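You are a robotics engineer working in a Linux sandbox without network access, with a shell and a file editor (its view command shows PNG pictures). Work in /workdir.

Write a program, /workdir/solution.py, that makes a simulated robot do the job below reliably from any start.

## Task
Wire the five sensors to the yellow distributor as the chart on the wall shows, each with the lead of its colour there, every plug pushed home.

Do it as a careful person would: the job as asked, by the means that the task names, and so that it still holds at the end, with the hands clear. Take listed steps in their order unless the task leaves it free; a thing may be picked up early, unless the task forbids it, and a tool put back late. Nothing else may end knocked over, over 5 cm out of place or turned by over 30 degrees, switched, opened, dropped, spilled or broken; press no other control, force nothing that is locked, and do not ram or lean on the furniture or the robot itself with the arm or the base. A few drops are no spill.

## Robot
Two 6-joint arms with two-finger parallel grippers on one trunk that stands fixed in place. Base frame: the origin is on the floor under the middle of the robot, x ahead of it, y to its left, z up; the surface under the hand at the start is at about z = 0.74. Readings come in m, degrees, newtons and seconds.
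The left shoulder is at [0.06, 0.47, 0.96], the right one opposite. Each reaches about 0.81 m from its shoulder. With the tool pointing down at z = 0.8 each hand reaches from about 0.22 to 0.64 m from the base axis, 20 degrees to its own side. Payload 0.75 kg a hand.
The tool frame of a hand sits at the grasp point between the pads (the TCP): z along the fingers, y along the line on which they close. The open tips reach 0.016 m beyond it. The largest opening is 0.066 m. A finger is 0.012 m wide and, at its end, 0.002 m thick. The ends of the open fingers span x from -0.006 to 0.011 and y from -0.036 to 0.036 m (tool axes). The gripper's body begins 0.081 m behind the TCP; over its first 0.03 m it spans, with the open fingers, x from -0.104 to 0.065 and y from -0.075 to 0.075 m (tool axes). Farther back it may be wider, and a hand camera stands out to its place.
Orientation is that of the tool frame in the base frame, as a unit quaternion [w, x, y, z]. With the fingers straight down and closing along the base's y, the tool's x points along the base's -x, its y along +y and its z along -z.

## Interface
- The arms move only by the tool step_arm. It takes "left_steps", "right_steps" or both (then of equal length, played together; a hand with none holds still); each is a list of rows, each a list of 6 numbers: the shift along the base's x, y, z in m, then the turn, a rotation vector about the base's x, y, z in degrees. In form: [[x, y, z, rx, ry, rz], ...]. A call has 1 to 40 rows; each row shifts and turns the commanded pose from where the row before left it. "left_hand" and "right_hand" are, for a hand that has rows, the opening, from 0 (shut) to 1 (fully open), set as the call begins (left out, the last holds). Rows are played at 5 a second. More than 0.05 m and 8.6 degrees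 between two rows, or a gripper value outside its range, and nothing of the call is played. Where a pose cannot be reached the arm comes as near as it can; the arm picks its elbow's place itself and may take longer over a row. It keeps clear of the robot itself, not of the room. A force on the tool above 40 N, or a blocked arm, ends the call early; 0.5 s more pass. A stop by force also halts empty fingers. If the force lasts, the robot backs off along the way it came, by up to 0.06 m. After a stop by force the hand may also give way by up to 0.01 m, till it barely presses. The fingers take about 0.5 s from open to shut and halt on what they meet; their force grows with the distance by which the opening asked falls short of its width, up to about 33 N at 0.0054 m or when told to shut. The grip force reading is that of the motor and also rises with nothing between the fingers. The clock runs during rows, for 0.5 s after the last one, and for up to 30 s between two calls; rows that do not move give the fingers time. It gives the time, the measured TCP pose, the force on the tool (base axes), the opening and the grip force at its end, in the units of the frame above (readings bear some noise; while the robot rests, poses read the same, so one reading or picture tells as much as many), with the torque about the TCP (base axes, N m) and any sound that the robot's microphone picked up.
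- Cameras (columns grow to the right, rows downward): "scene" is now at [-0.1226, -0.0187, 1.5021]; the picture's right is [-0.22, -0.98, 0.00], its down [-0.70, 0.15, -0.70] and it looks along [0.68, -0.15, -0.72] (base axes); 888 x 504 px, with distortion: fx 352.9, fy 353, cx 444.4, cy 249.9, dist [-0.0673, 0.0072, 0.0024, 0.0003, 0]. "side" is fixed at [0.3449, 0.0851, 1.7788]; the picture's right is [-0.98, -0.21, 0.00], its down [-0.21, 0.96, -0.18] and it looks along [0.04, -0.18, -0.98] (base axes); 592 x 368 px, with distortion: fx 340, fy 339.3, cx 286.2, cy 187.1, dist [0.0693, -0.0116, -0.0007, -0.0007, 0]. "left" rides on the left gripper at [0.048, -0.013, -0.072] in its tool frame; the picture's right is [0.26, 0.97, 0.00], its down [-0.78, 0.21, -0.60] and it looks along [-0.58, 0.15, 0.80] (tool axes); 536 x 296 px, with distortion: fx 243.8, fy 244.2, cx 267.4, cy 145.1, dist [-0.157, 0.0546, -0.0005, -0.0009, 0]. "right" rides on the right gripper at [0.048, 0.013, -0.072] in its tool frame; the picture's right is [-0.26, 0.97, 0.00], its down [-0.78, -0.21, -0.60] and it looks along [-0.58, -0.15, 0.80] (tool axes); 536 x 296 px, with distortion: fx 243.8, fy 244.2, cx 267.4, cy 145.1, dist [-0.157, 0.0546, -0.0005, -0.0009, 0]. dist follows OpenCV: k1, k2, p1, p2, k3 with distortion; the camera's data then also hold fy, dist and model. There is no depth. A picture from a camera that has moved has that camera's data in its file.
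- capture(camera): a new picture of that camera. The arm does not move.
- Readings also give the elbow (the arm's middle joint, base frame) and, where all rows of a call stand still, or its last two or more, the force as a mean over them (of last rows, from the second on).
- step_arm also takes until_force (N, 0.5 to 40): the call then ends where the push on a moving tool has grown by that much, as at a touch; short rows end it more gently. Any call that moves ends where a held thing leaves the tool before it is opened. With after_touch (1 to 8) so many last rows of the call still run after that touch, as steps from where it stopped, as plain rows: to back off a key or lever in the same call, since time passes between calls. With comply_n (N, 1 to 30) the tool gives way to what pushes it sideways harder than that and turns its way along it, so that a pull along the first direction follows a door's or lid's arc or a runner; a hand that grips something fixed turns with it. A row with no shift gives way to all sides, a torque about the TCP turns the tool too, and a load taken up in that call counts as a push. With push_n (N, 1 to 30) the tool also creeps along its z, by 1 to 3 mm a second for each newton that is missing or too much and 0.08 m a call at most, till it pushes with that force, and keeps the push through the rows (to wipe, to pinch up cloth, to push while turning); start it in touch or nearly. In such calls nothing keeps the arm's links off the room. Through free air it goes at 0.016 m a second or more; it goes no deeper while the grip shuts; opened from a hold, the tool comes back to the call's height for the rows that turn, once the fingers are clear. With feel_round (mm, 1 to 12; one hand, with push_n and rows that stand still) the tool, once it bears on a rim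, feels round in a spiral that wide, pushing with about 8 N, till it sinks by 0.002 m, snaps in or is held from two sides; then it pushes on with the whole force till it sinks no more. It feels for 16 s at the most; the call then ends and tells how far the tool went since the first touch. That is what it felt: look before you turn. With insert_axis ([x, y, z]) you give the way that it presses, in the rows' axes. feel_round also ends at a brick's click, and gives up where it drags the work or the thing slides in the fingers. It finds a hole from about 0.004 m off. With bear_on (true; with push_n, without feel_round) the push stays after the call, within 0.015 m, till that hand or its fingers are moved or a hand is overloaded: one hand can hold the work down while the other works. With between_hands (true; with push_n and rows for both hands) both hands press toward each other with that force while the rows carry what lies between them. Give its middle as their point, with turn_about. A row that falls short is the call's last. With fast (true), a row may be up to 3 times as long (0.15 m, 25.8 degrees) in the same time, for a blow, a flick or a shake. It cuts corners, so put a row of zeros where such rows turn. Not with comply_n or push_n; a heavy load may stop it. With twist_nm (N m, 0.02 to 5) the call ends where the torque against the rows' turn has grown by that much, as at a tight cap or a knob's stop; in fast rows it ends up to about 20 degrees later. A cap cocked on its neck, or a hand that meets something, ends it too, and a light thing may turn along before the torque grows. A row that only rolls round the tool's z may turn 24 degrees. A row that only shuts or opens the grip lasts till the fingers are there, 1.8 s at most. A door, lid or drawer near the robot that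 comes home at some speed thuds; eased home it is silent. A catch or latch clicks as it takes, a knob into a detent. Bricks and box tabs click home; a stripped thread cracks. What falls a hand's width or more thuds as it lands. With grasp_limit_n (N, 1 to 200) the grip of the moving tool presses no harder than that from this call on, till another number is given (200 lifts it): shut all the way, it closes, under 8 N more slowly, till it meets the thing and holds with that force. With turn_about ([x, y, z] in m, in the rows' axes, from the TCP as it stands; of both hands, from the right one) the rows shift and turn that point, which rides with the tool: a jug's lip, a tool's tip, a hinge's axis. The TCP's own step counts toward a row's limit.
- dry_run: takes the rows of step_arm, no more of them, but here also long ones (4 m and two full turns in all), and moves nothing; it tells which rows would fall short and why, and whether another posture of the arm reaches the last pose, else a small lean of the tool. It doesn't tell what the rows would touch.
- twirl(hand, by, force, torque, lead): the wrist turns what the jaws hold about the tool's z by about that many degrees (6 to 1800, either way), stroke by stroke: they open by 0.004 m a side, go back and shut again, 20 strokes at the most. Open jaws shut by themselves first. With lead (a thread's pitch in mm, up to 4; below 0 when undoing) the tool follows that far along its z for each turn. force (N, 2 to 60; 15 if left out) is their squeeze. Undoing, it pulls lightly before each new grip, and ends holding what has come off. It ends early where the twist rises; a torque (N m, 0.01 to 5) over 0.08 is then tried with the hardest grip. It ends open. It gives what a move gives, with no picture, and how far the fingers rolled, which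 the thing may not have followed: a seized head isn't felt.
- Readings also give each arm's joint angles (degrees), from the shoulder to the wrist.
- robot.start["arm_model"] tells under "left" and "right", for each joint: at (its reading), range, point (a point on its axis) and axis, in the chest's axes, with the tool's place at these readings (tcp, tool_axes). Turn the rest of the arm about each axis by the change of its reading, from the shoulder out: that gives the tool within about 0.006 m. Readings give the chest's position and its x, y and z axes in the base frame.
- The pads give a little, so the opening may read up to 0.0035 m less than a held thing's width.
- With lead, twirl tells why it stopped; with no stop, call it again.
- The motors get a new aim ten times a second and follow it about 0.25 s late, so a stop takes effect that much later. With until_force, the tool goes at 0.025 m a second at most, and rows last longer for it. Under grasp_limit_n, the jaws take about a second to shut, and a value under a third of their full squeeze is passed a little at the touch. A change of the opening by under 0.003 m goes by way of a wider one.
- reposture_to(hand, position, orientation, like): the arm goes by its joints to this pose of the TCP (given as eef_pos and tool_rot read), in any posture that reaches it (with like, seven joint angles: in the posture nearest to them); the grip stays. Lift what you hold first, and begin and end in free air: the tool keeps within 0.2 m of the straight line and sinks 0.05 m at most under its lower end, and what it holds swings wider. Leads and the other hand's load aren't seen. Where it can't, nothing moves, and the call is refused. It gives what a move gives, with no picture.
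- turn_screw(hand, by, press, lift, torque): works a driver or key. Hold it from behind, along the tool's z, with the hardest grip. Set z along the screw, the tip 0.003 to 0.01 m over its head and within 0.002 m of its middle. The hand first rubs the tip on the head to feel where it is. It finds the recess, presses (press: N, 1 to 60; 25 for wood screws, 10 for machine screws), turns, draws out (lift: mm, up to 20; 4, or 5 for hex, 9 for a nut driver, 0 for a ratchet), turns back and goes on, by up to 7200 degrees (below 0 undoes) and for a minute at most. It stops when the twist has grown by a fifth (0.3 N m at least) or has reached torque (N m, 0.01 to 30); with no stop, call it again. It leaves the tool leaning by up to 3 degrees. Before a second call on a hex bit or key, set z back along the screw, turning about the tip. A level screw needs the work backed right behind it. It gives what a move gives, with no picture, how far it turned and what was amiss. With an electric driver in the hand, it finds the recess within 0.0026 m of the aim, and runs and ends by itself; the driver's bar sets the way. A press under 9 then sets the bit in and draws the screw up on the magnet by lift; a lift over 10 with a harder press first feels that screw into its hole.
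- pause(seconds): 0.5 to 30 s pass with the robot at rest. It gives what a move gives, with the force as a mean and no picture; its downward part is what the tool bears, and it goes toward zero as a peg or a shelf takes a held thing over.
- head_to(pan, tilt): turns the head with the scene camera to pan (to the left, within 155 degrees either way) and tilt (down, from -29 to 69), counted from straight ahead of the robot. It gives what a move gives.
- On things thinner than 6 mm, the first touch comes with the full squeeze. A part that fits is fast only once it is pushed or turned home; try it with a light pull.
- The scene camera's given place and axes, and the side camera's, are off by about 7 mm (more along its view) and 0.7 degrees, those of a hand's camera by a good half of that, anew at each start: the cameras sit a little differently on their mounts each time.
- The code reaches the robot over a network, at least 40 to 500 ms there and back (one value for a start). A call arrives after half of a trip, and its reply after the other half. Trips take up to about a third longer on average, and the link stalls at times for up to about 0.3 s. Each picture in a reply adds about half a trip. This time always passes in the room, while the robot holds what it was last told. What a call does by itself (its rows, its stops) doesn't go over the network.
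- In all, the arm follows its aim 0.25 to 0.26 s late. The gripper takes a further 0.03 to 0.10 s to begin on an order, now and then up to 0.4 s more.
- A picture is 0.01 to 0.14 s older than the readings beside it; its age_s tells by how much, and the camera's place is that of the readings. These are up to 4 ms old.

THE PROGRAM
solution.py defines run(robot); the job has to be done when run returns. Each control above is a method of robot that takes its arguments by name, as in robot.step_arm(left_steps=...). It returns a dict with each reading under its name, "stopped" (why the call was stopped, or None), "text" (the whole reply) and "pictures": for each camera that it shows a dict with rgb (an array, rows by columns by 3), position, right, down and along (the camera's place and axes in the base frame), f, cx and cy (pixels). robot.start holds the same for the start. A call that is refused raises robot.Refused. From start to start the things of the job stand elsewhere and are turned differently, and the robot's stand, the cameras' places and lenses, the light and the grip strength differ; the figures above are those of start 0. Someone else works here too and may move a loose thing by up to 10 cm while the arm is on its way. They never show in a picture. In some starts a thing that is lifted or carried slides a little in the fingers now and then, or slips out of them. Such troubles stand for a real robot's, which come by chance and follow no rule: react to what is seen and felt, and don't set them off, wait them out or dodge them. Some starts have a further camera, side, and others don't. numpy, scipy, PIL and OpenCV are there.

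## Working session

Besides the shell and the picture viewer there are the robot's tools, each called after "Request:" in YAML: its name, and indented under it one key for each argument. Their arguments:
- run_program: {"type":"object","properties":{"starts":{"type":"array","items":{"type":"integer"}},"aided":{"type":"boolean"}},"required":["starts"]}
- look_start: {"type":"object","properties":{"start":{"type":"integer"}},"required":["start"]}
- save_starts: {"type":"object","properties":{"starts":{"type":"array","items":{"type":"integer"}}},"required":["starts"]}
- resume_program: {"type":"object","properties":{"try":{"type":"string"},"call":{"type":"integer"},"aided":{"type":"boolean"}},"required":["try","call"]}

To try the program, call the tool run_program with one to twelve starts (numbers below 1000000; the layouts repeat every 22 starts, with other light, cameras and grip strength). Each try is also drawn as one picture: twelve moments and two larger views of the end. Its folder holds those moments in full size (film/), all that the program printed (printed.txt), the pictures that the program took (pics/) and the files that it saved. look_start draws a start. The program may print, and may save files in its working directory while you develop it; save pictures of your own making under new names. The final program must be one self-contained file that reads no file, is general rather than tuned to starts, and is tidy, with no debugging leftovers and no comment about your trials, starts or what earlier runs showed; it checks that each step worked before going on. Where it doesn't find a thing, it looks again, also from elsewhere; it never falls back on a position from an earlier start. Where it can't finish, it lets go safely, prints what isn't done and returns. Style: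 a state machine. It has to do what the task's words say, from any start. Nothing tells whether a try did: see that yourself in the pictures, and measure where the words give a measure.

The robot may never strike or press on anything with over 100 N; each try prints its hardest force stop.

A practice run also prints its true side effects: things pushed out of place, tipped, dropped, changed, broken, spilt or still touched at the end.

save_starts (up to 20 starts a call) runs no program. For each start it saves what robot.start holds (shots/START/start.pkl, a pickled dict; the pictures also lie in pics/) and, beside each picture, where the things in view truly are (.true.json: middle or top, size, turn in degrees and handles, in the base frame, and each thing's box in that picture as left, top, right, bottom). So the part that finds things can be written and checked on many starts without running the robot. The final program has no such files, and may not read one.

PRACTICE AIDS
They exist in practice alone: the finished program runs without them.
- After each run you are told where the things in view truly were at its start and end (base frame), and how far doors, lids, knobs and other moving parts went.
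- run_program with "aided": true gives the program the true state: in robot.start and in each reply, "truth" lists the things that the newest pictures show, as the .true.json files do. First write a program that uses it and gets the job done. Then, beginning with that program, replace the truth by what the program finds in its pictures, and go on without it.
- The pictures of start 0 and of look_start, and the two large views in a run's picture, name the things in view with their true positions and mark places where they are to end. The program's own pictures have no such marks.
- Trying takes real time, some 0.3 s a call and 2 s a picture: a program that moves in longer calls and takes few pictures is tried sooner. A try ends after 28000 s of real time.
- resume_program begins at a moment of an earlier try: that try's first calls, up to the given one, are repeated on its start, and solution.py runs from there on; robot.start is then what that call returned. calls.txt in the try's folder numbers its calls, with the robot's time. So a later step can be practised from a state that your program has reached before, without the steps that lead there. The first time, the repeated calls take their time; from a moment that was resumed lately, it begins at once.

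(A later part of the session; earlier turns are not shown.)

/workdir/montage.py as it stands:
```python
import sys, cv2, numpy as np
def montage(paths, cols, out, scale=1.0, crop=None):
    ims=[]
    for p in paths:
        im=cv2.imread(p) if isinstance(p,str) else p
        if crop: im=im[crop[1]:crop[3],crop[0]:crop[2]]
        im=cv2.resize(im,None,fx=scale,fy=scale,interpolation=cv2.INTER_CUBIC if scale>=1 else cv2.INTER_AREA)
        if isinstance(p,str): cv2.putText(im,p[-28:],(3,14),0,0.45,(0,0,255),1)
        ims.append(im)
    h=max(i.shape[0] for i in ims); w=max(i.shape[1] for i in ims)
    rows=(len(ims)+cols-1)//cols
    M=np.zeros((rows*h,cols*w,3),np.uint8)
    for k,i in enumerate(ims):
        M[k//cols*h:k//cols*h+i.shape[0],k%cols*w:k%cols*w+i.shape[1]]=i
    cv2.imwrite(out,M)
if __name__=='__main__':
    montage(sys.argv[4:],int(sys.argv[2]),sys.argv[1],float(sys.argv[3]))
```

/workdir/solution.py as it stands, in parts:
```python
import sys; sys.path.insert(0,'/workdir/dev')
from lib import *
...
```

View /workdir/tmp/a.png

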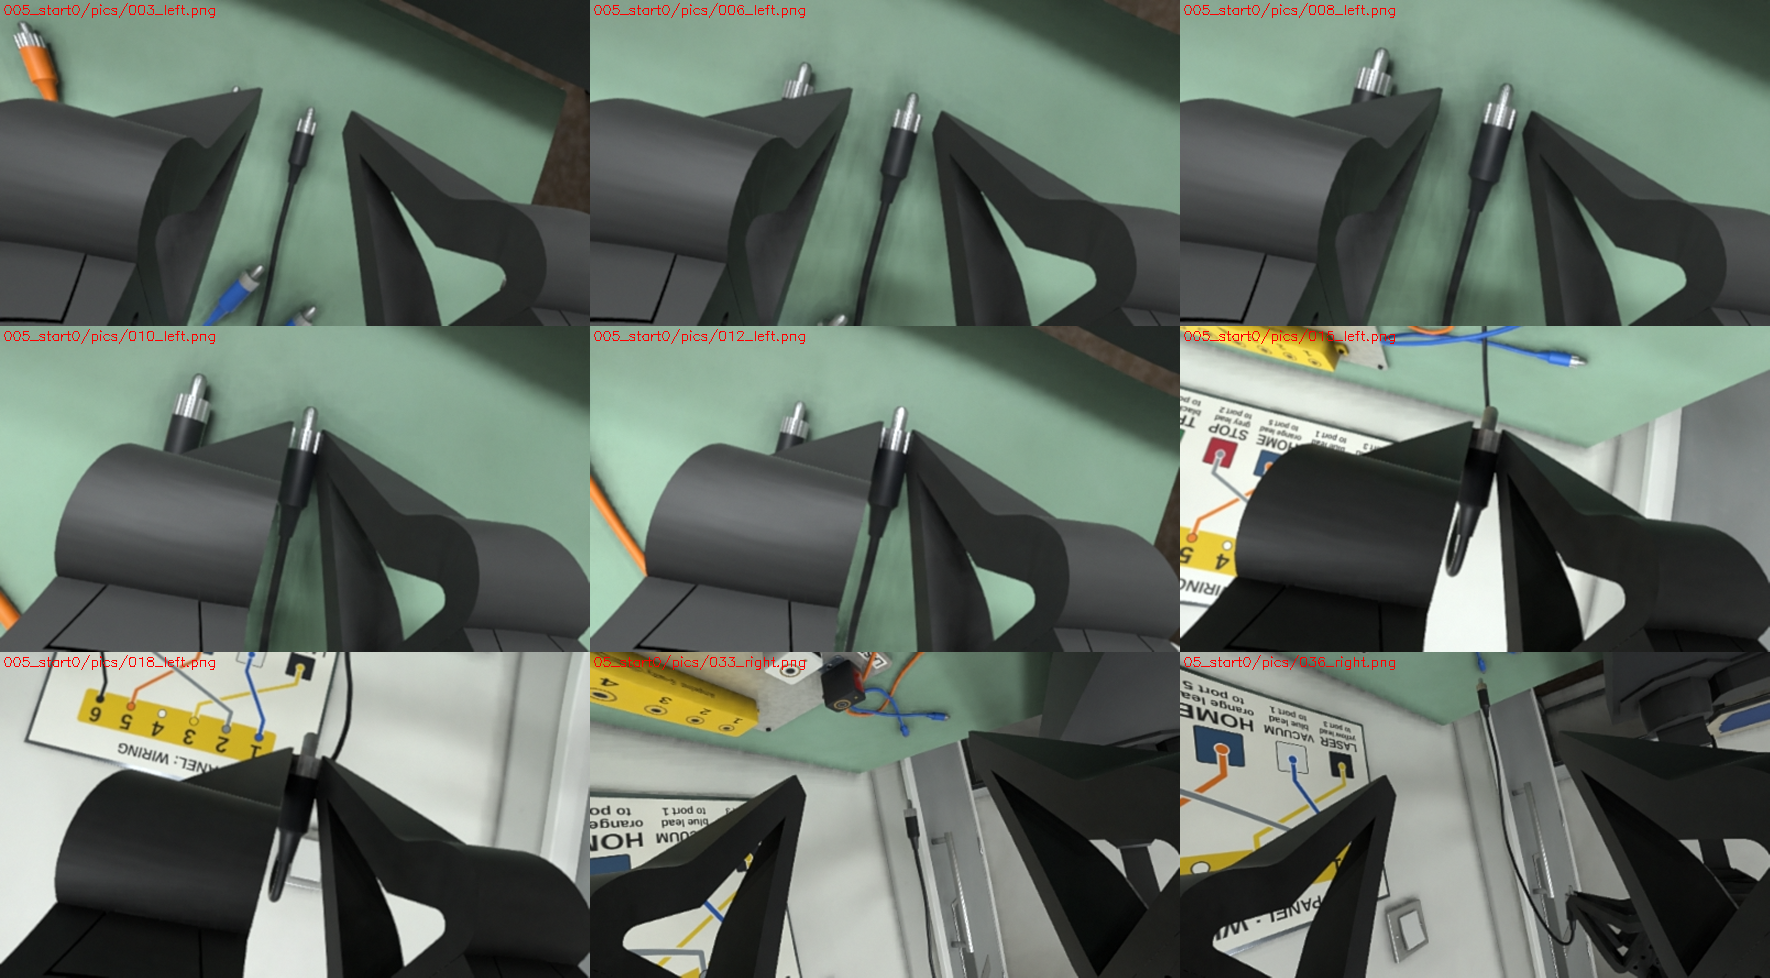

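View /workdir/tmp/b.png

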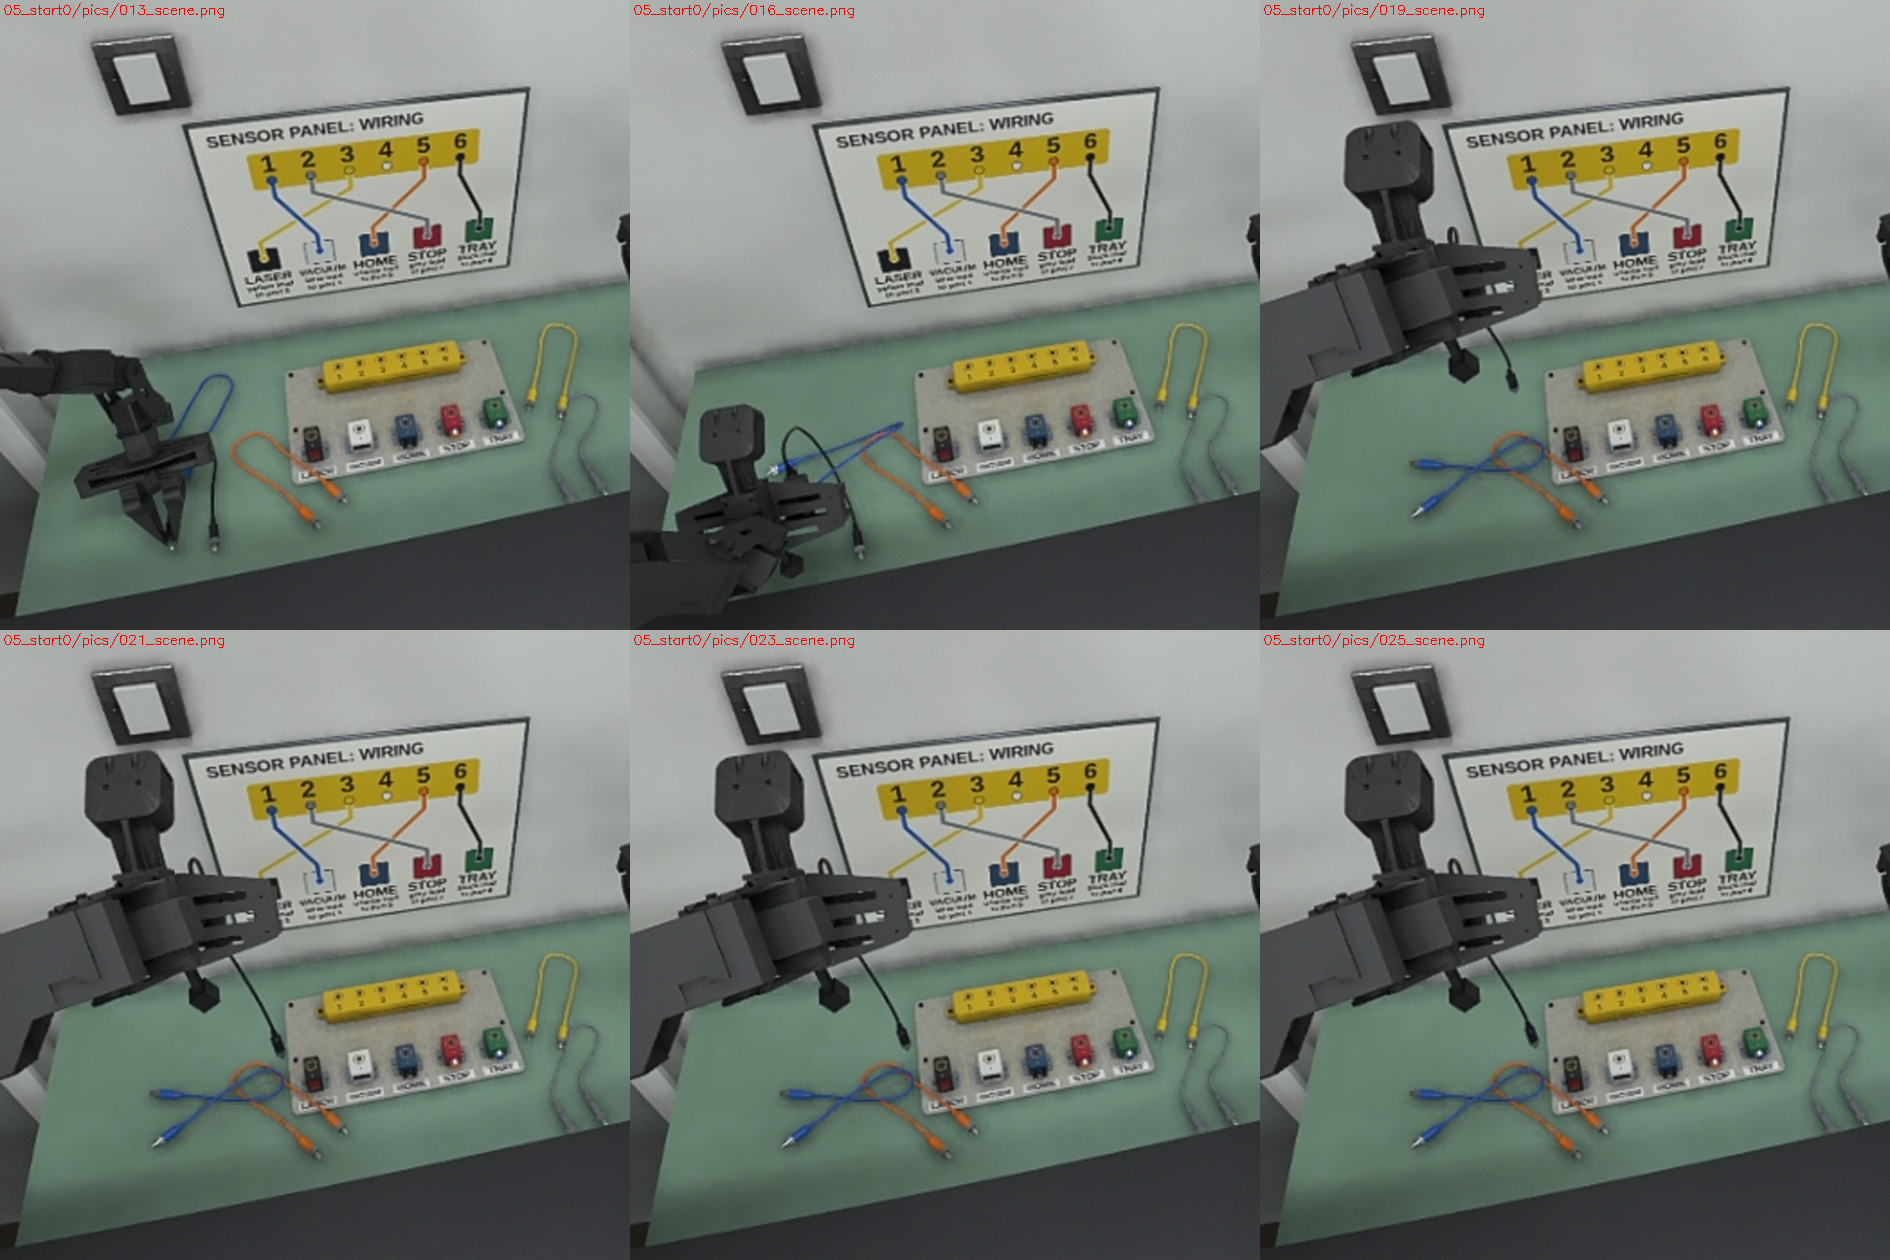

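```bash
cd /workdir; cat > dev/geo.py <<'E'
import numpy as np, cv2, json, pickle
from scipy.spatial.transform import Rotation as Rot
class Cam:
    def __init__(s,d):
        s.d=d; s.K=np.array([[d['f'],0,d['cx']],[0,d['fy'],d['cy']],[0,0,1.]]); s.D=np.array(d['dist'],float)
        R=np.array([d['right'],d['down'],d['along']],float).T
        u,_,v=np.linalg.svd(R); s.R=u@v; s.p=np.array(d['position'],float)
        s.rgb=d.get('rgb')
    def pc(s,X):
        X=np.asarray(X,float); x=X[...,0]/X[...,2]; y=X[...,1]/X[...,2]; r2=x*x+y*y; k1,k2,p1,p2,k3=s.D
        g=1+k1*r2+k2*r2*r2
        xd=x*g+2*p1*x*y+p2*(r2+2*x*x); yd=y*g+p1*(r2+2*y*y)+2*p2*x*y
        return np.stack([s.K[0,0]*xd+s.K[0,2],s.K[1,1]*yd+s.K[1,2]],-1)
    def proj(s,X): return s.pc((np.asarray(X,float)-s.p)@s.R)
    def rayc(s,uv):
        uv=np.asarray(uv,float); n=cv2.undistortPointsIter(uv.reshape(-1,1,2),s.K,s.D,None,None,(3,50,1e-9)).reshape(uv.shape)
        return np.concatenate([n,np.ones(n.shape[:-1]+(1,))],-1)
    def onz(s,uv,z):
        r=s.rayc(uv)@s.R.T; t=(z-s.p[2])/r[...,2]; return s.p+r*t[...,None]
    def ortho(s,x0,x1,y0,y1,z,res):
        "top view, x up, y to the left"
        X,Y=np.meshgrid(np.arange(x1,x0,-res),np.arange(y1,y0,-res),indexing='ij')
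        uv=s.proj(np.stack([X,Y,np.full_like(X,z)],-1)).astype(np.float32)
        return cv2.remap(s.rgb,uv[...,0],uv[...,1],cv2.INTER_CUBIC)
def loadcam(png):
    d=json.load(open(png[:-4]+'.json')); d['rgb']=cv2.imread(png)[...,::-1].copy(); return Cam(d)
def save(p,rgb): cv2.imwrite(p,np.ascontiguousarray(rgb[...,::-1]))
E
python3 -c "
import sys; sys.path.insert(0,'dev')
from geo import *
from montage import *
ims=[]
for i in range(22):
    c=loadcam(f'shots/{i}/pics/000_side.png')
    o=c.ortho(0.05,0.75,-0.7,0.6,0.745,0.0028)[...,::-1].copy()
    for x in np.arange(0.1,0.75,0.1): cv2.line(o,(0,int((0.75-x)/0.0028)),(o.shape[1],int((0.75-x)/0.0028)),(0,0,160) if abs(x-0.4)>0.01 else (0,0,255),1)
    for y in np.arange(-0.6,0.6,0.2): cv2.line(o,(int((0.6-y)/0.0028),0),(int((0.6-y)/0.0028),999),(0,0,160) if abs(y)>0.01 else (0,0,255),1)
    cv2.putText(o,str(i),(5,20),0,0.7,(0,255,255),2); ims.append(o)
montage(ims,4,'tmp/a.png')
"
```

```text
(no output)
```

View /workdir/tmp/a.png

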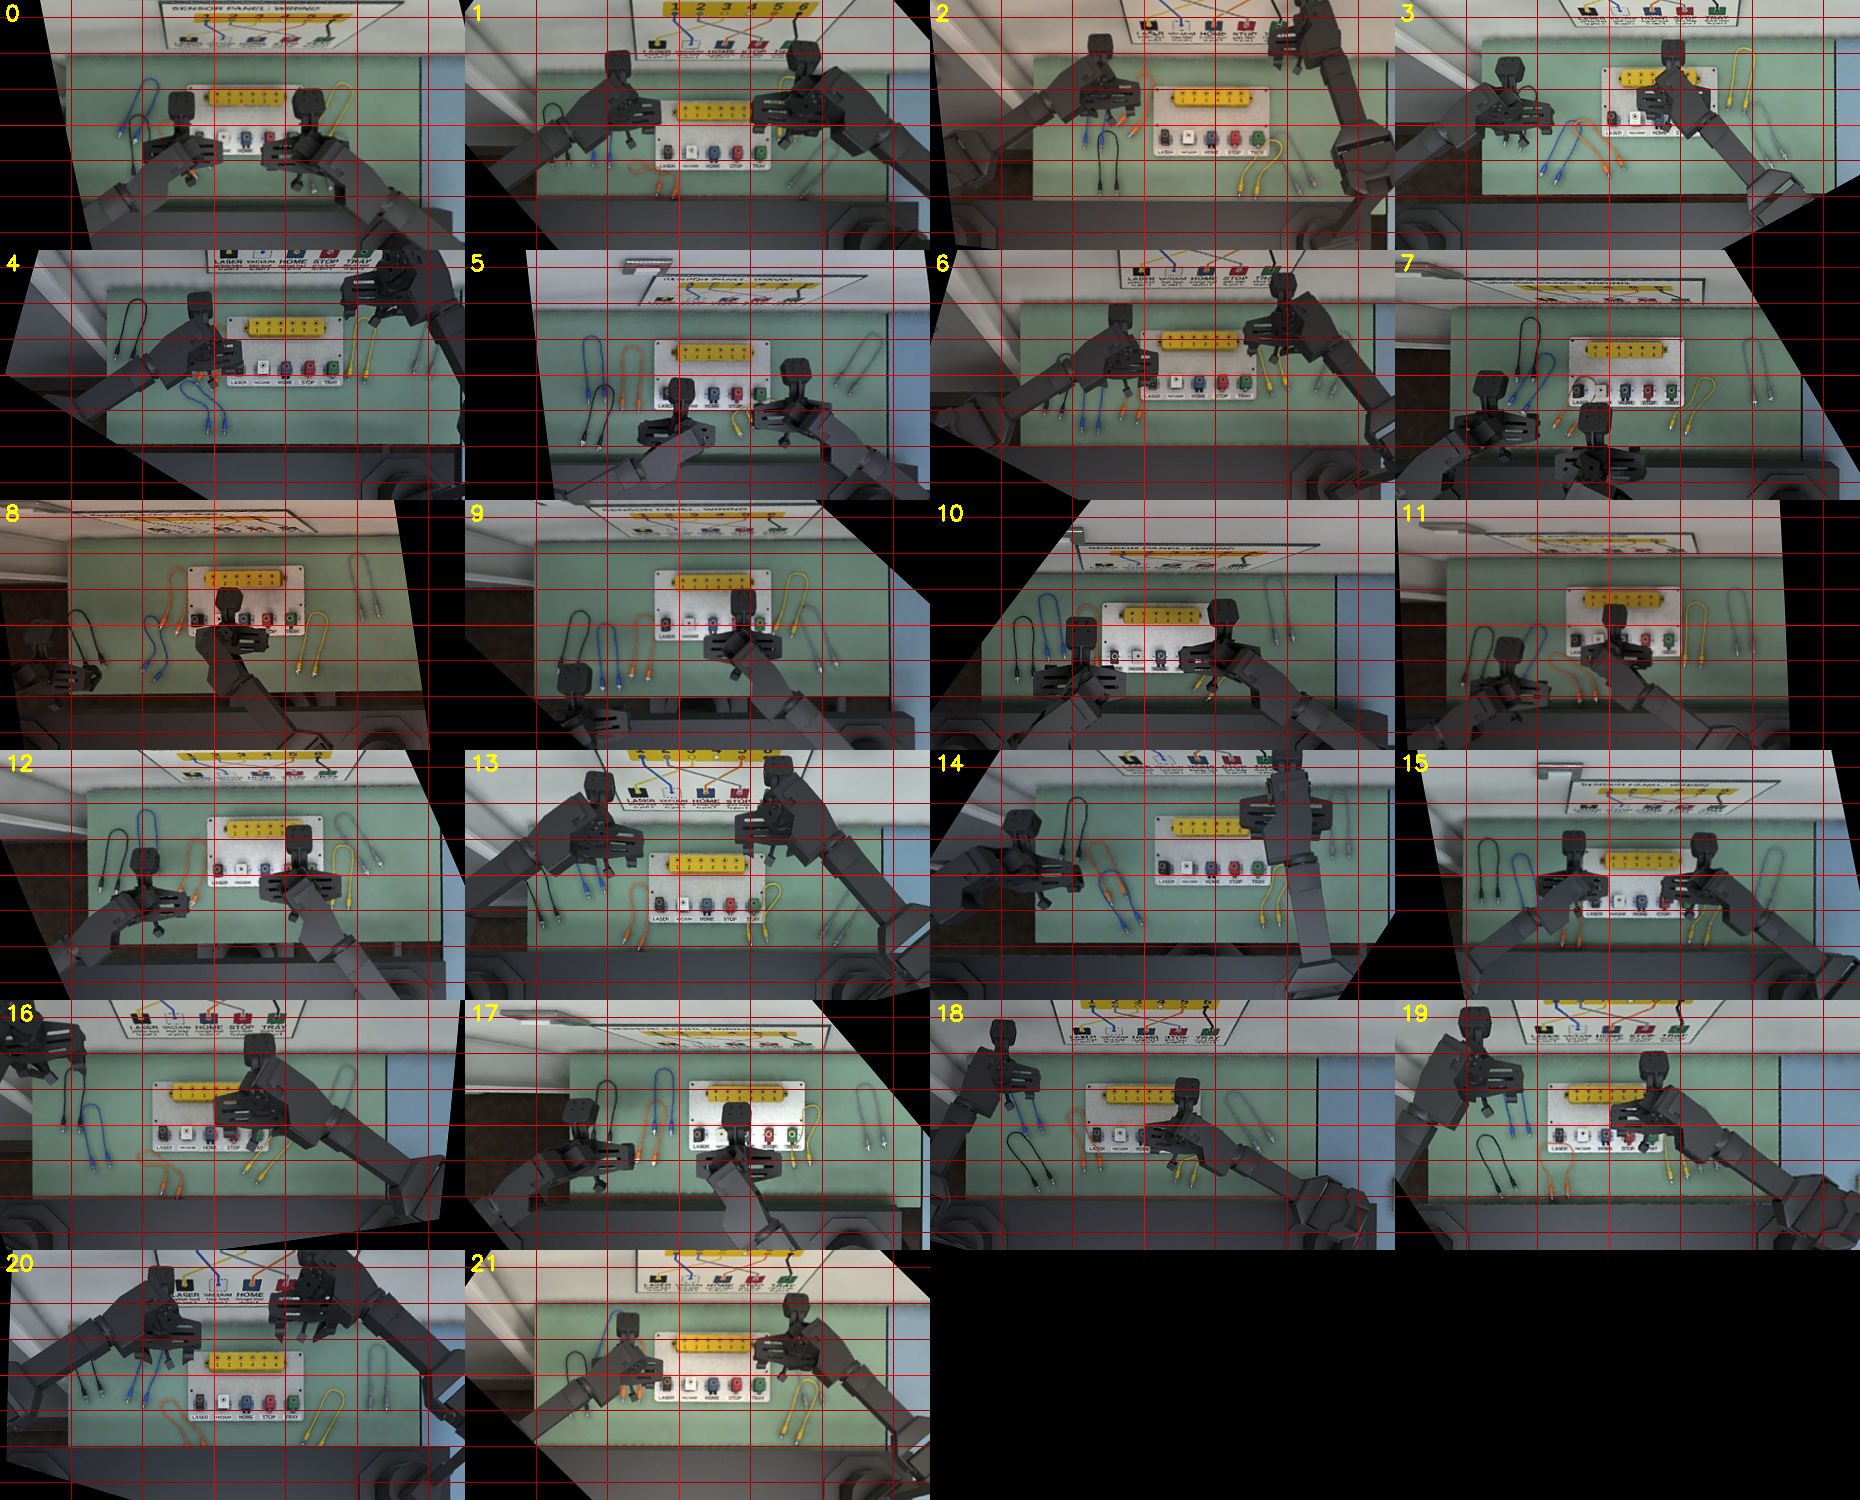

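```bash
cd /workdir; python3 -c "
import sys; sys.path.insert(0,'dev')
from geo import *
from montage import *
P='runs/004_start0/pics/'
def crop(p,x,y,w=120,h=90,s=5): return cv2.resize(cv2.imread(p)[y:y+h,x:x+w],None,fx=s,fy=s,interpolation=cv2.INTER_CUBIC)
ims=[crop(P+'090_right.png',50,10),crop(P+'083_right.png',200,100),crop(P+'112_left.png',220,100),
crop('runs/005_start0/pics/008_left.png',220,65,h=130),crop('runs/005_start0/pics/012_left.png',215,65,h=130),crop('runs/005_start0/pics/015_left.png',215,65,h=130)]
montage(ims,3,'tmp/a.png')
c=loadcam('runs/004_start0/pics/059_scene.png' if 0 else sorted(__import__('glob').glob(P+'*scene.png'))[1])
save('tmp/b.png',c.ortho(0.28,0.58,-0.28,0.14,0.772,0.0004))
"
```

```text
(no output)
```

View /workdir/tmp/a.png

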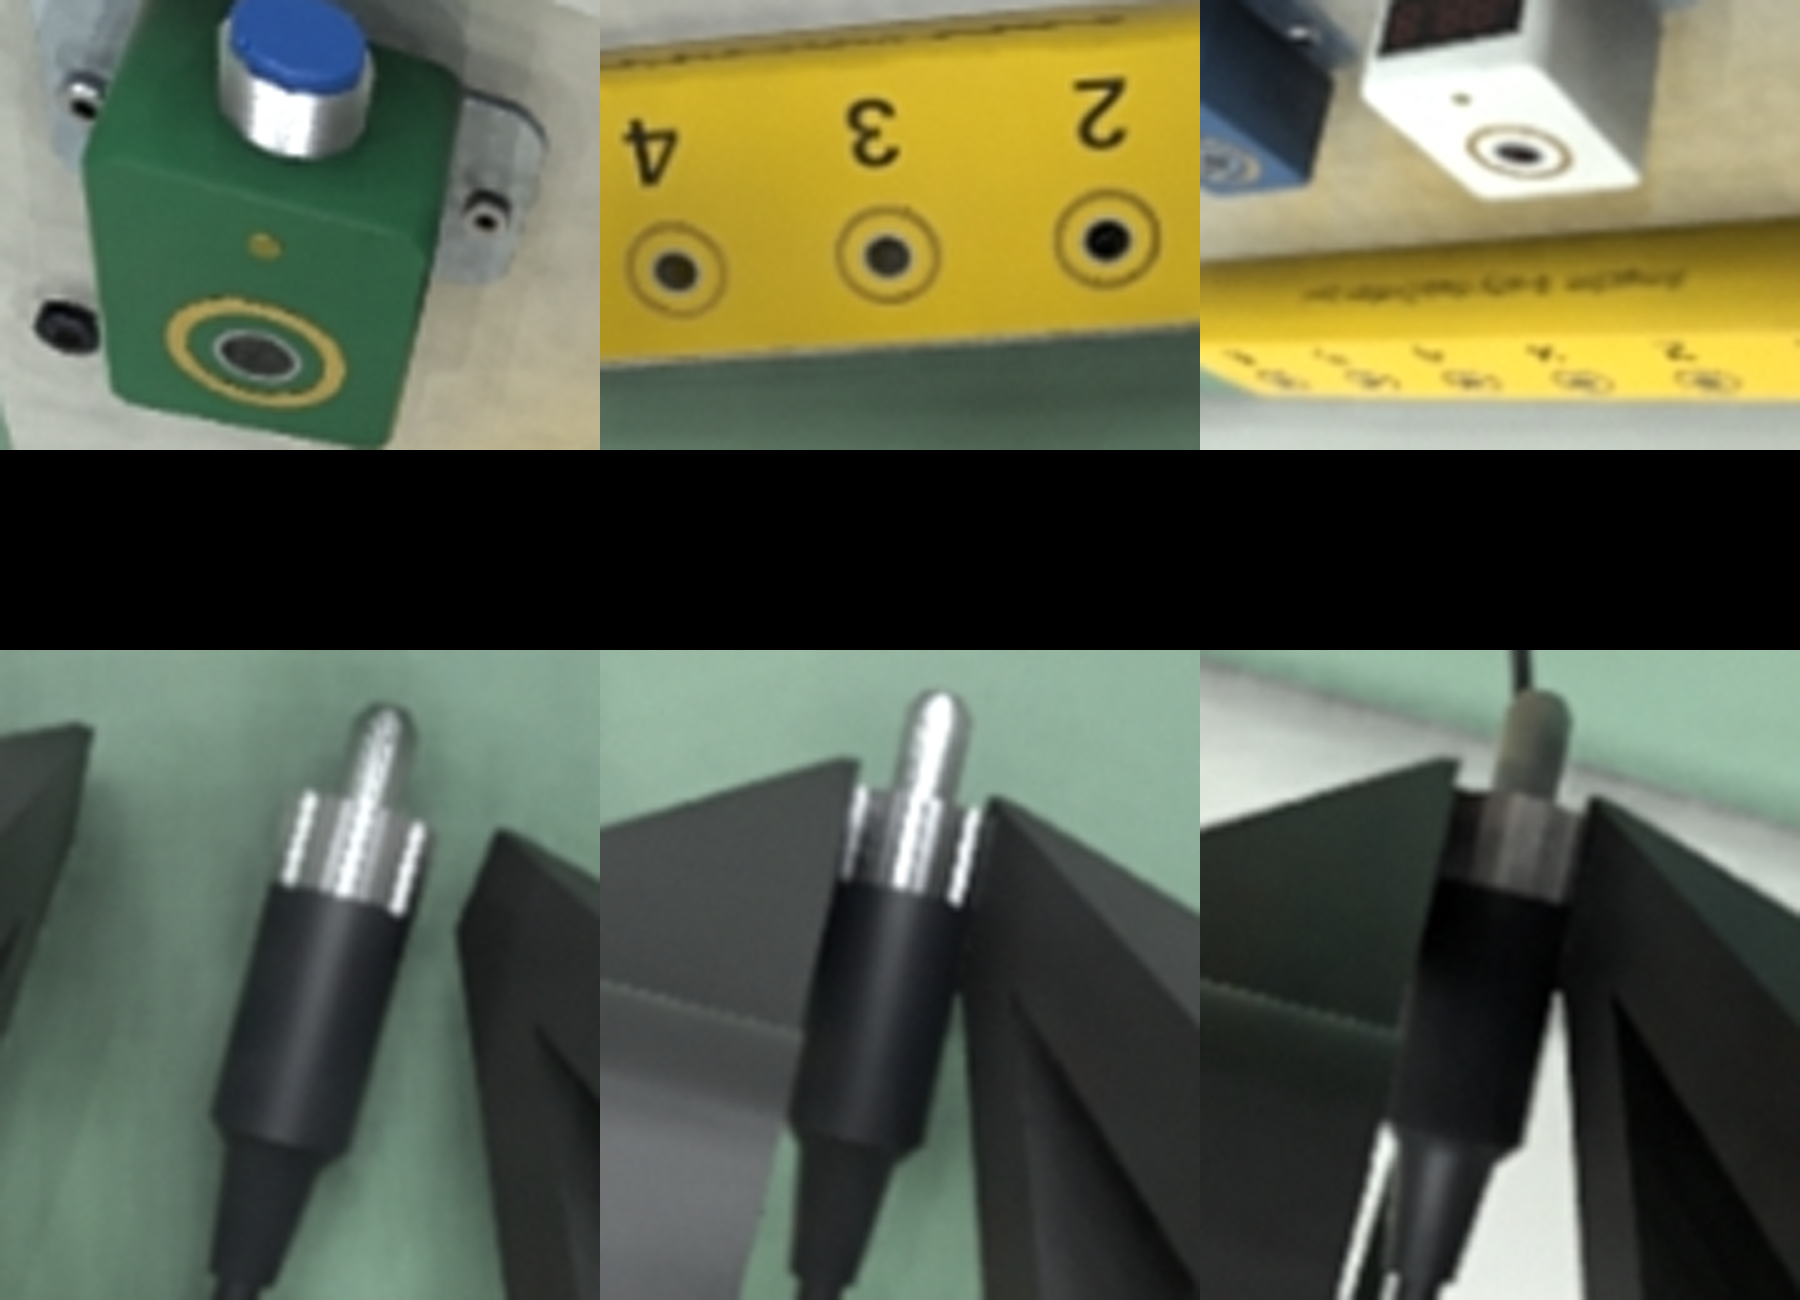

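View /workdir/tmp/b.png

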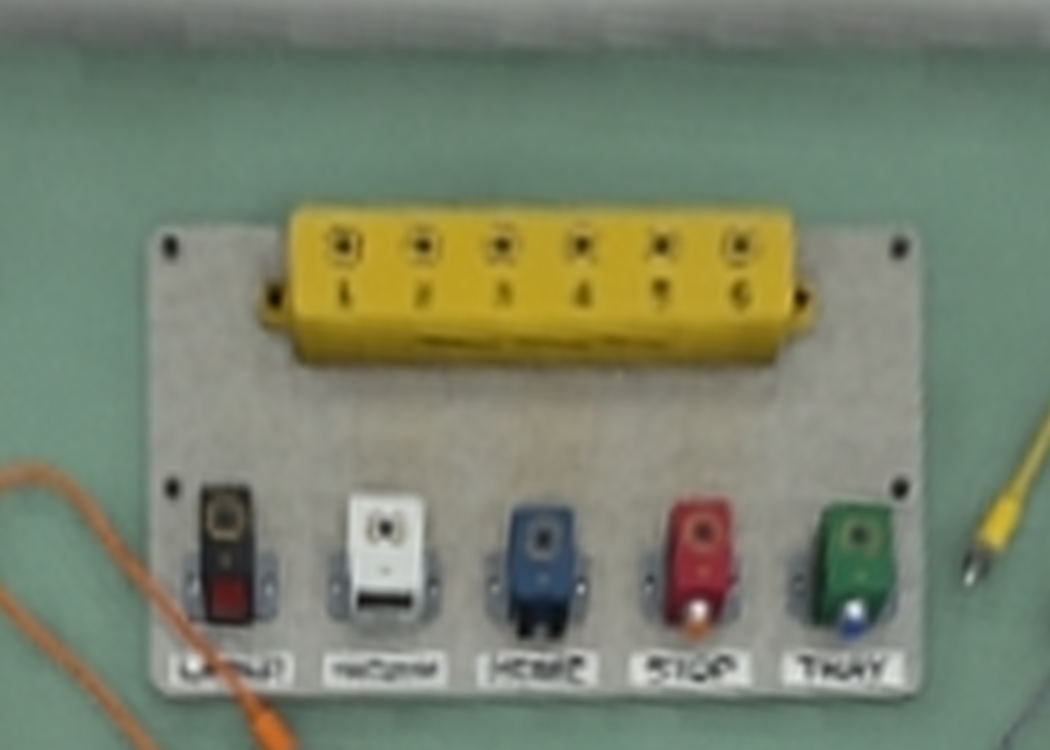

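```bash
cd /workdir; cat > dev/ba.py <<'E'
import sys; sys.path.insert(0,'/workdir/dev')
from geo import *
from scipy.optimize import least_squares
import glob
def ringmap(c,X,half,res=0.0004):
    n=int((half+0.009)/res); g=np.arange(-n,n+1)*res
    P=np.stack(np.broadcast_arrays(X[0]+g[:,None],X[1]+g[None,:],X[2]),-1)
    Pc=(P-c.p)@c.R
    if Pc[...,2].min()<0.02: return None
    uv=c.pc(Pc).astype(np.float32)
    H,W=c.rgb.shape[:2]
    ok=((uv[...,0]>0)&(uv[...,0]<W-1)&(uv[...,1]>0)&(uv[...,1]<H-1)&(np.hypot(Pc[...,0],Pc[...,1])<1.7*Pc[...,2])).astype(np.float32)
    im=cv2.remap(c.rgb,uv[...,0],uv[...,1],cv2.INTER_LINEAR).astype(np.float32)
    m=int(0.008/res); k=np.arange(-m,m+1)*res; r=np.hypot(k[:,None],k[None,:])
    disc=(r<0.008).astype(np.float32); N=disc.sum()
    f=lambda a,K: cv2.filter2D(a,-1,K)
    mean=f(im,disc)/N; tot=(f(im*im,disc)-N*mean**2).sum(-1); ex=0
    for a in np.arange(0,0.008,0.0008):
        K=((r>=a)&(r<a+0.0008)).astype(np.float32); ex=ex+K.sum()*((f(im,K)/K.sum()-mean)**2).sum(-1)
    K1=(r<0.0018).astype(np.float32); K2=((r>0.0028)&(r<0.007)).astype(np.float32)
    gr=im.max(-1); dark=f(gr,K1/K1.sum())<f(gr,K2/K2.sum())-3
    s=ex/(tot+N*30)*dark*(f(ok,disc)>N-1)
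    e=int(0.009/res)
    return s[e:-e,e:-e],g[e:-e]
def peak(c,X,half,res=0.0004):
    r=ringmap(c,X,half,res)
    if r is None: return None,0
    s,g=r; i,j=np.unravel_index(s[1:-1,1:-1].argmax(),(len(g)-2,)*2); i+=1;j+=1
    if s[i,j]<=0: return None,0
    sub=lambda a,b,c_: np.clip(0.5*(a-c_)/min(a-2*b+c_,-1e-6),-1,1)
    d=np.array([g[i]+res*sub(*s[i-1:i+2,j]),g[j]+res*sub(*s[i,j-1:j+2]),0])
    return X+d,s[i,j]
M0=np.array([[0.118,0.08-0.032*i,0.772] for i in range(6)]+[[0,0.128-0.064*i,z] for i,z in enumerate([0.781,0.776,0.769,0.773,0.772])])
def fitpose(c,X,uv,sr=4,sp=0.012):
    R,p=c.R0,c.p0
    def res(v):
        Rn=Rot.from_rotvec(v[:3]).as_matrix()@R
        return np.r_[(c.pc((X-p-v[3:])@Rn)-uv).ravel()/0.7,v[:3]/np.radians(sr),v[3:]/sp]
    v=least_squares(res,np.zeros(6),loss='soft_l1').x
    c.R=Rot.from_rotvec(v[:3]).as_matrix()@R; c.p=p+v[3:]
def locate(c,M,thr=0.42):
    c.R0,c.p0=c.R.copy(),c.p.copy()
    maps=[ringmap(c,X,0.026,0.0005) for X in M]
    tot=sum(cv2.dilate(np.maximum(m[0]-0.25,0),cv2.getStructuringElement(2,(15,15))) for m in maps if m is not None)
    g=[m for m in maps if m is not None][0][1]
    tot=cv2.GaussianBlur(tot,(0,0),3)*np.exp(-(g[:,None]**2+g[None,:]**2)/(2*0.03**2))
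    i,j=np.unravel_index(tot.argmax(),tot.shape); d=np.array([g[i],g[j],0])
    obs={}
    for half in (0.007,0.005,0.003):
        obs={}
        for k,X in enumerate(M):
            Y,s=peak(c,X+d,half)
            if s>thr: obs[k]=c.proj(Y)
        if len(obs)<3: return {}
        fitpose(c,M[list(obs)],np.array(list(obs.values()))); d=0
    return obs
if __name__=='__main__':
    M=M0+[0.372,-0.075,0]
    cams=[]
    for f in sorted(glob.glob('runs/004_start0/pics/*_right.png')+glob.glob('runs/004_start0/pics/*_left.png')+glob.glob('runs/003_start0/pics/00[79]_right.png')):
        c=loadcam(f); c.f=f; c.obs=locate(c,M)
        if len(c.obs)>=4: cams.append(c)
    for it in range(2):
        def un(v): return v[:33].reshape(11,3),v[33:].reshape(-1,6)
        def res(v):
            P,C=un(v); out=[]
            for c,w in zip(cams,C):
                k=list(c.obs); out.append((c.pc((P[k]-c.p-w[3:])@(Rot.from_rotvec(w[:3]).as_matrix()@c.R))-np.array(list(c.obs.values()))).ravel())
            out.append(1e5*np.r_[P[0]-M[0],P[5]-M[5],P[8,2]-M[8,2]][[0,1,2,3,4,5]]*1); out.append([1e5*(P[6:,0].std()*0+P[8,2]-M[8,2])])
            return np.concatenate(out)
        r=least_squares(res,np.r_[M.ravel(),np.zeros(6*len(cams))],loss='soft_l1',f_scale=0.3,x_scale=0.001)
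        P,C=un(r.x)
        for c,w in zip(cams,C): c.R=Rot.from_rotvec(w[:3]).as_matrix()@c.R; c.p=c.p+w[3:]
        M=P; print(np.round((P-[0.372,-0.075,0])*1e3,2))
        for c in cams:
            k=list(c.obs); e=np.linalg.norm(c.proj(P[k])-np.array(list(c.obs.values())),axis=1)
            if it: print(c.f[-20:],k,np.round(e.max(),2),np.round((c.p-c.p0)*1e3,1),np.round(np.degrees(Rot.from_matrix(c.R@c.R0.T).as_rotvec()),1))
            c.obs={}
            for k,X in enumerate(M):
                Y,s=peak(c,X,0.002,0.00025)
                if s>0.45: c.obs[k]=c.proj(Y)
        cams=[c for c in cams if len(c.obs)>=4]
    pickle.dump((M,cams),open('tmp/ba.pkl','wb'))
E
time python3 dev/ba.py
```

```text
[[ 1.1800e+02  8.0000e+01  7.7200e+02]
 [ 1.1803e+02  4.7950e+01  7.7196e+02]
 [ 1.1793e+02  1.5970e+01  7.7216e+02]
 [ 1.1800e+02 -1.5990e+01  7.7205e+02]
 [ 1.1800e+02 -4.8020e+01  7.7200e+02]
 [ 1.1800e+02 -8.0000e+01  7.7200e+02]
 [ 2.0100e+00  1.2806e+02  7.8070e+02]
 [ 2.0200e+00  6.3990e+01  7.7493e+02]
 [ 2.0900e+00 -7.0000e-02  7.6900e+02]
 [ 2.1000e+00 -6.4000e+01  7.7309e+02]
 [ 2.1000e+00 -1.2784e+02  7.7128e+02]]
[[ 1.1800e+02  8.0000e+01  7.7200e+02]
 [ 1.1804e+02  4.7960e+01  7.7195e+02]
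 [ 1.1799e+02  1.5980e+01  7.7209e+02]
 [ 1.1798e+02 -1.6010e+01  7.7210e+02]
 [ 1.1801e+02 -4.8020e+01  7.7197e+02]
 [ 1.1800e+02 -8.0000e+01  7.7200e+02]
 [ 2.0200e+00  1.2809e+02  7.8072e+02]
 [ 2.0300e+00  6.4000e+01  7.7494e+02]
 [ 2.0900e+00 -6.0000e-02  7.6900e+02]
 [ 2.1000e+00 -6.3990e+01  7.7310e+02]
 [ 2.1000e+00 -1.2785e+02  7.7126e+02]]
0/pics/007_right.png [2, 3, 4, 5, 8, 9, 10] 0.04 [ 4.8 13.8  1. ] [ 0.6 -1.1  1. ]
t0/pics/000_left.png [0, 6, 7, 8] 0.02 [-3.9  5.7 -0. ] [-3.8 -2.5  0.2]
0/pics/000_right.png [1, 2, 3, 4, 5, 6, 7, 8, 9, 10] 0.07 [ 3.6 13.8  0.4] [ 0.4 -1.   1.1]
0/pics/069_right.png [0, 1, 2, 3, 4, 5, 8, 9] 0.04 [ 5.1 14.3  0.3] [ 0.7 -1.   0.9]
0/pics/071_right.png [1, 2, 3, 4, 5, 6, 8, 9] 0.04 [ 4.9 14.3  0.6] [ 0.7 -1.1  0.8]
0/pics/074_right.png [0, 1, 2, 3, 4, 5, 7, 8, 9, 10] 0.05 [ 5.9 15.3  0.7] [ 0.8 -0.8  0.8]
0/pics/076_right.png [0, 1, 2, 6, 7, 8, 9, 10] 0.05 [ 5.9 15.5  1.3] [ 0.7 -0.8  1. ]
0/pics/078_right.png [2, 3, 4, 5, 9] 0.04 [ 5.1 13.9  0.2] [ 0.6 -1.2  1. ]
0/pics/080_right.png [2, 3, 4, 5, 10] 0.04 [ 5.2 14.4  1.4] [ 0.4 -1.   0.9]
0/pics/083_right.png [1, 2, 3, 4] 0.01 [ 27.1 -16.8   9.6] [0.6 6.4 0.9]
0/pics/085_right.png [1, 2, 3, 4, 5, 6, 8, 9, 10] 0.04 [ 4.5 13.9  1.1] [ 0.2 -0.8  1.3]
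0/pics/087_right.png [0, 1, 2, 3, 4, 5, 8, 10] 0.23 [ 3.3 13.4  1.4] [-0.2 -0.5  1.4]
0/pics/094_right.png [1, 2, 3, 4] 0.01 [ 83.4 -18.5  45.5] [-1.  25.7  0.3]
0/pics/097_right.png [0, 1, 2, 3, 4, 5, 9, 10] 0.05 [ 4.4 15.7  0.5] [ 0.7 -0.7  1.1]
t0/pics/105_left.png [0, 1, 2, 3, 6, 7] 0.02 [-3.6  2.5  2. ] [-3.7 -2.1  2.5]
t0/pics/107_left.png [0, 1, 2, 6, 7] 0.04 [ -2.4   2.3 -20. ] [0.1 0.5 1.5]
t0/pics/110_left.png [0, 1, 2, 3, 4, 7, 8, 10] 0.32 [-10.8   3.2   3.1] [-4.   0.6 -1.6]
t0/pics/117_left.png [0, 1, 2, 3, 4] 0.06 [ 113.8   37.1 -335.8] [  -2.9 -149.9   -3.9]
real	2m55.309s
user	4m56.721s
sys	0m0.520s
```

```bash
cd /workdir; cat > /tmp/z.py <<'E'
import pickle, numpy as np
from scipy.spatial.transform import Rotation as Rot
np.set_printoptions(precision=4,suppress=True)
for st in (0,13):
  d=pickle.load(open(f'shots/{st}/start.pkl','rb'))
  for h in('left','right'):
    m=d['arm_model'][h]; R=np.eye(3); t=np.zeros(3)
    for i in (0,1,3,4,5,6):
        a=R@m['axis'][i]; p=R@m['point'][i]+t
        print(h,i,a,p)
        Q=Rot.from_rotvec(-a/np.linalg.norm(a)*np.radians(m['at'][i])).as_matrix()
        R=Q@R; t=Q@(t-p)+p
    print('tcp',R@m['tcp']+t); print((R@np.array(m['tool_axes']).T).T.ravel())
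E
python3 /tmp/z.py; python3 -c "
import pickle
L=pickle.load(open('runs/005_start0/log.pkl','rb'))
for n,kw,r in L:
    if r.get('stopped'): print(r['text'][:700]); print(list(r))
print([ (k,v) for k,v in L[3][2].items() if k not in('pictures','truth')])
"
```

```text
left 0 [ 0.  0. -1.] [ 0.06    0.47   -0.0481]
left 1 [-0.  1.  0.] [0.06 0.47 0.  ]
left 3 [-0.  1.  0.] [0.1196 0.47   0.3   ]
left 4 [ 0.0001  0.0001 -1.    ] [0.1196 0.47   0.5   ]
left 5 [-0.  1.  0.] [0.1196 0.47   0.6   ]
left 6 [ 0.0001  0.0001 -1.    ] [0.1196 0.4699 0.7048]
tcp [0.1195 0.4699 0.7998]
[ 1.     -0.0007  0.0009  0.0006  1.      0.     -0.0009 -0.0001  1.    ]
right 0 [0. 0. 1.] [ 0.06  -0.47  -0.048]
right 1 [-0.  1.  0.] [ 0.06 -0.47  0.  ]
right 3 [-0.  1.  0.] [ 0.1196 -0.47    0.3   ]
right 4 [0.0001 0.     1.    ] [ 0.1197 -0.47    0.5001]
right 5 [-0.  1.  0.] [ 0.1196 -0.47    0.6   ]
right 6 [0.0001 0.     1.    ] [ 0.1196 -0.47    0.7047]
tcp [ 0.1196 -0.47    0.7998]
[ 1.      0.0008  0.0007 -0.0009  1.      0.0001 -0.0007  0.      1.    ]
left 0 [ 0.  0. -1.] [ 0.06   0.47  -0.048]
left 1 [-0.  1.  0.] [ 0.06  0.47 -0.  ]
left 3 [-0.  1.  0.] [0.1196 0.47   0.3   ]
left 4 [ 0.  0. -1.] [0.1196 0.47   0.4999]
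left 5 [-0.  1. -0.] [0.1195 0.47   0.6   ]
left 6 [-0.0001 -0.     -1.    ] [0.1196 0.47   0.7048]
tcp [0.1195 0.47   0.7997]
[ 1.     -0.0008  0.0008  0.0008  1.      0.     -0.0007  0.      1.    ]
right 0 [0. 0. 1.] [ 0.06   -0.47   -0.0481]
right 1 [-0.  1.  0.] [ 0.06 -0.47  0.  ]
right 3 [-0.  1.  0.] [ 0.1196 -0.47    0.3   ]
right 4 [ 0.     -0.0001  1.    ] [ 0.1196 -0.47    0.4999]
right 5 [-0.  1. -0.] [ 0.1195 -0.47    0.5999]
right 6 [ 0. -0.  1.] [ 0.1196 -0.47    0.7046]
tcp [ 0.1195 -0.47    0.7997]
[ 1.      0.0009  0.0008 -0.0009  1.     -0.     -0.0008 -0.      1.    ]
clock: 7.3
left_eef_pos: [0.2735, 0.2211, 0.7637]
left_tool_rot: [-0.322, -0.037, 0.946, -0.017]
left_contact_force: [0.5, -1.0, 0.5]
left_wrist_torque: [-0.02, -0.11, 0.13]
left_width: 0.0329
left_gripper_force: 0.0
left_joint angles: [35.4, 37.6, 0.0, 105.4, 25.2, 69.3, 24.0]
left_elbow: [0.247, 0.3368, 1.1608]
right_eef_pos: [0.3294, -0.3971, 1.0054]
right_tool_rot: [-0.003, 0.002, 1.0, 0.005]
right_contact_force: [0.6, 0.3, 0.0]
right_wrist_torque: [-0.06, 0.06, -0.01]
right_width: 0.066
right_gripper_force: 0.1
right_joint angles: [14.6, -13.9, 0.0, 115.5, 0.7, 78.6, 14.6]
right_elbow: [0.0458, -0.4736, 1.2662]
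left joints allow a turn about the tool's z of: [200.0, -150.0]
chest positi
['stopped', 'text', 'clock', 'left_eef_pos', 'left_tool_rot', 'left_contact_force', 'left_wrist_torque', 'left_width', 'left_gripper_force', 'left_joint angles', 'left_elbow', 'right_eef_pos', 'right_tool_rot', 'right_contact_force', 'right_wrist_torque', 'right_width', 'right_gripper_force', 'right_joint angles', 'right_elbow', "left joints allow a turn about the tool's z of", 'chest position', 'chest axes', 'head pan, tilt', 'stopped in row 2 (left hand)', 'truth', 'pictures']
[('stopped', None), ('text', 'taken'), ('taken', '')]
```

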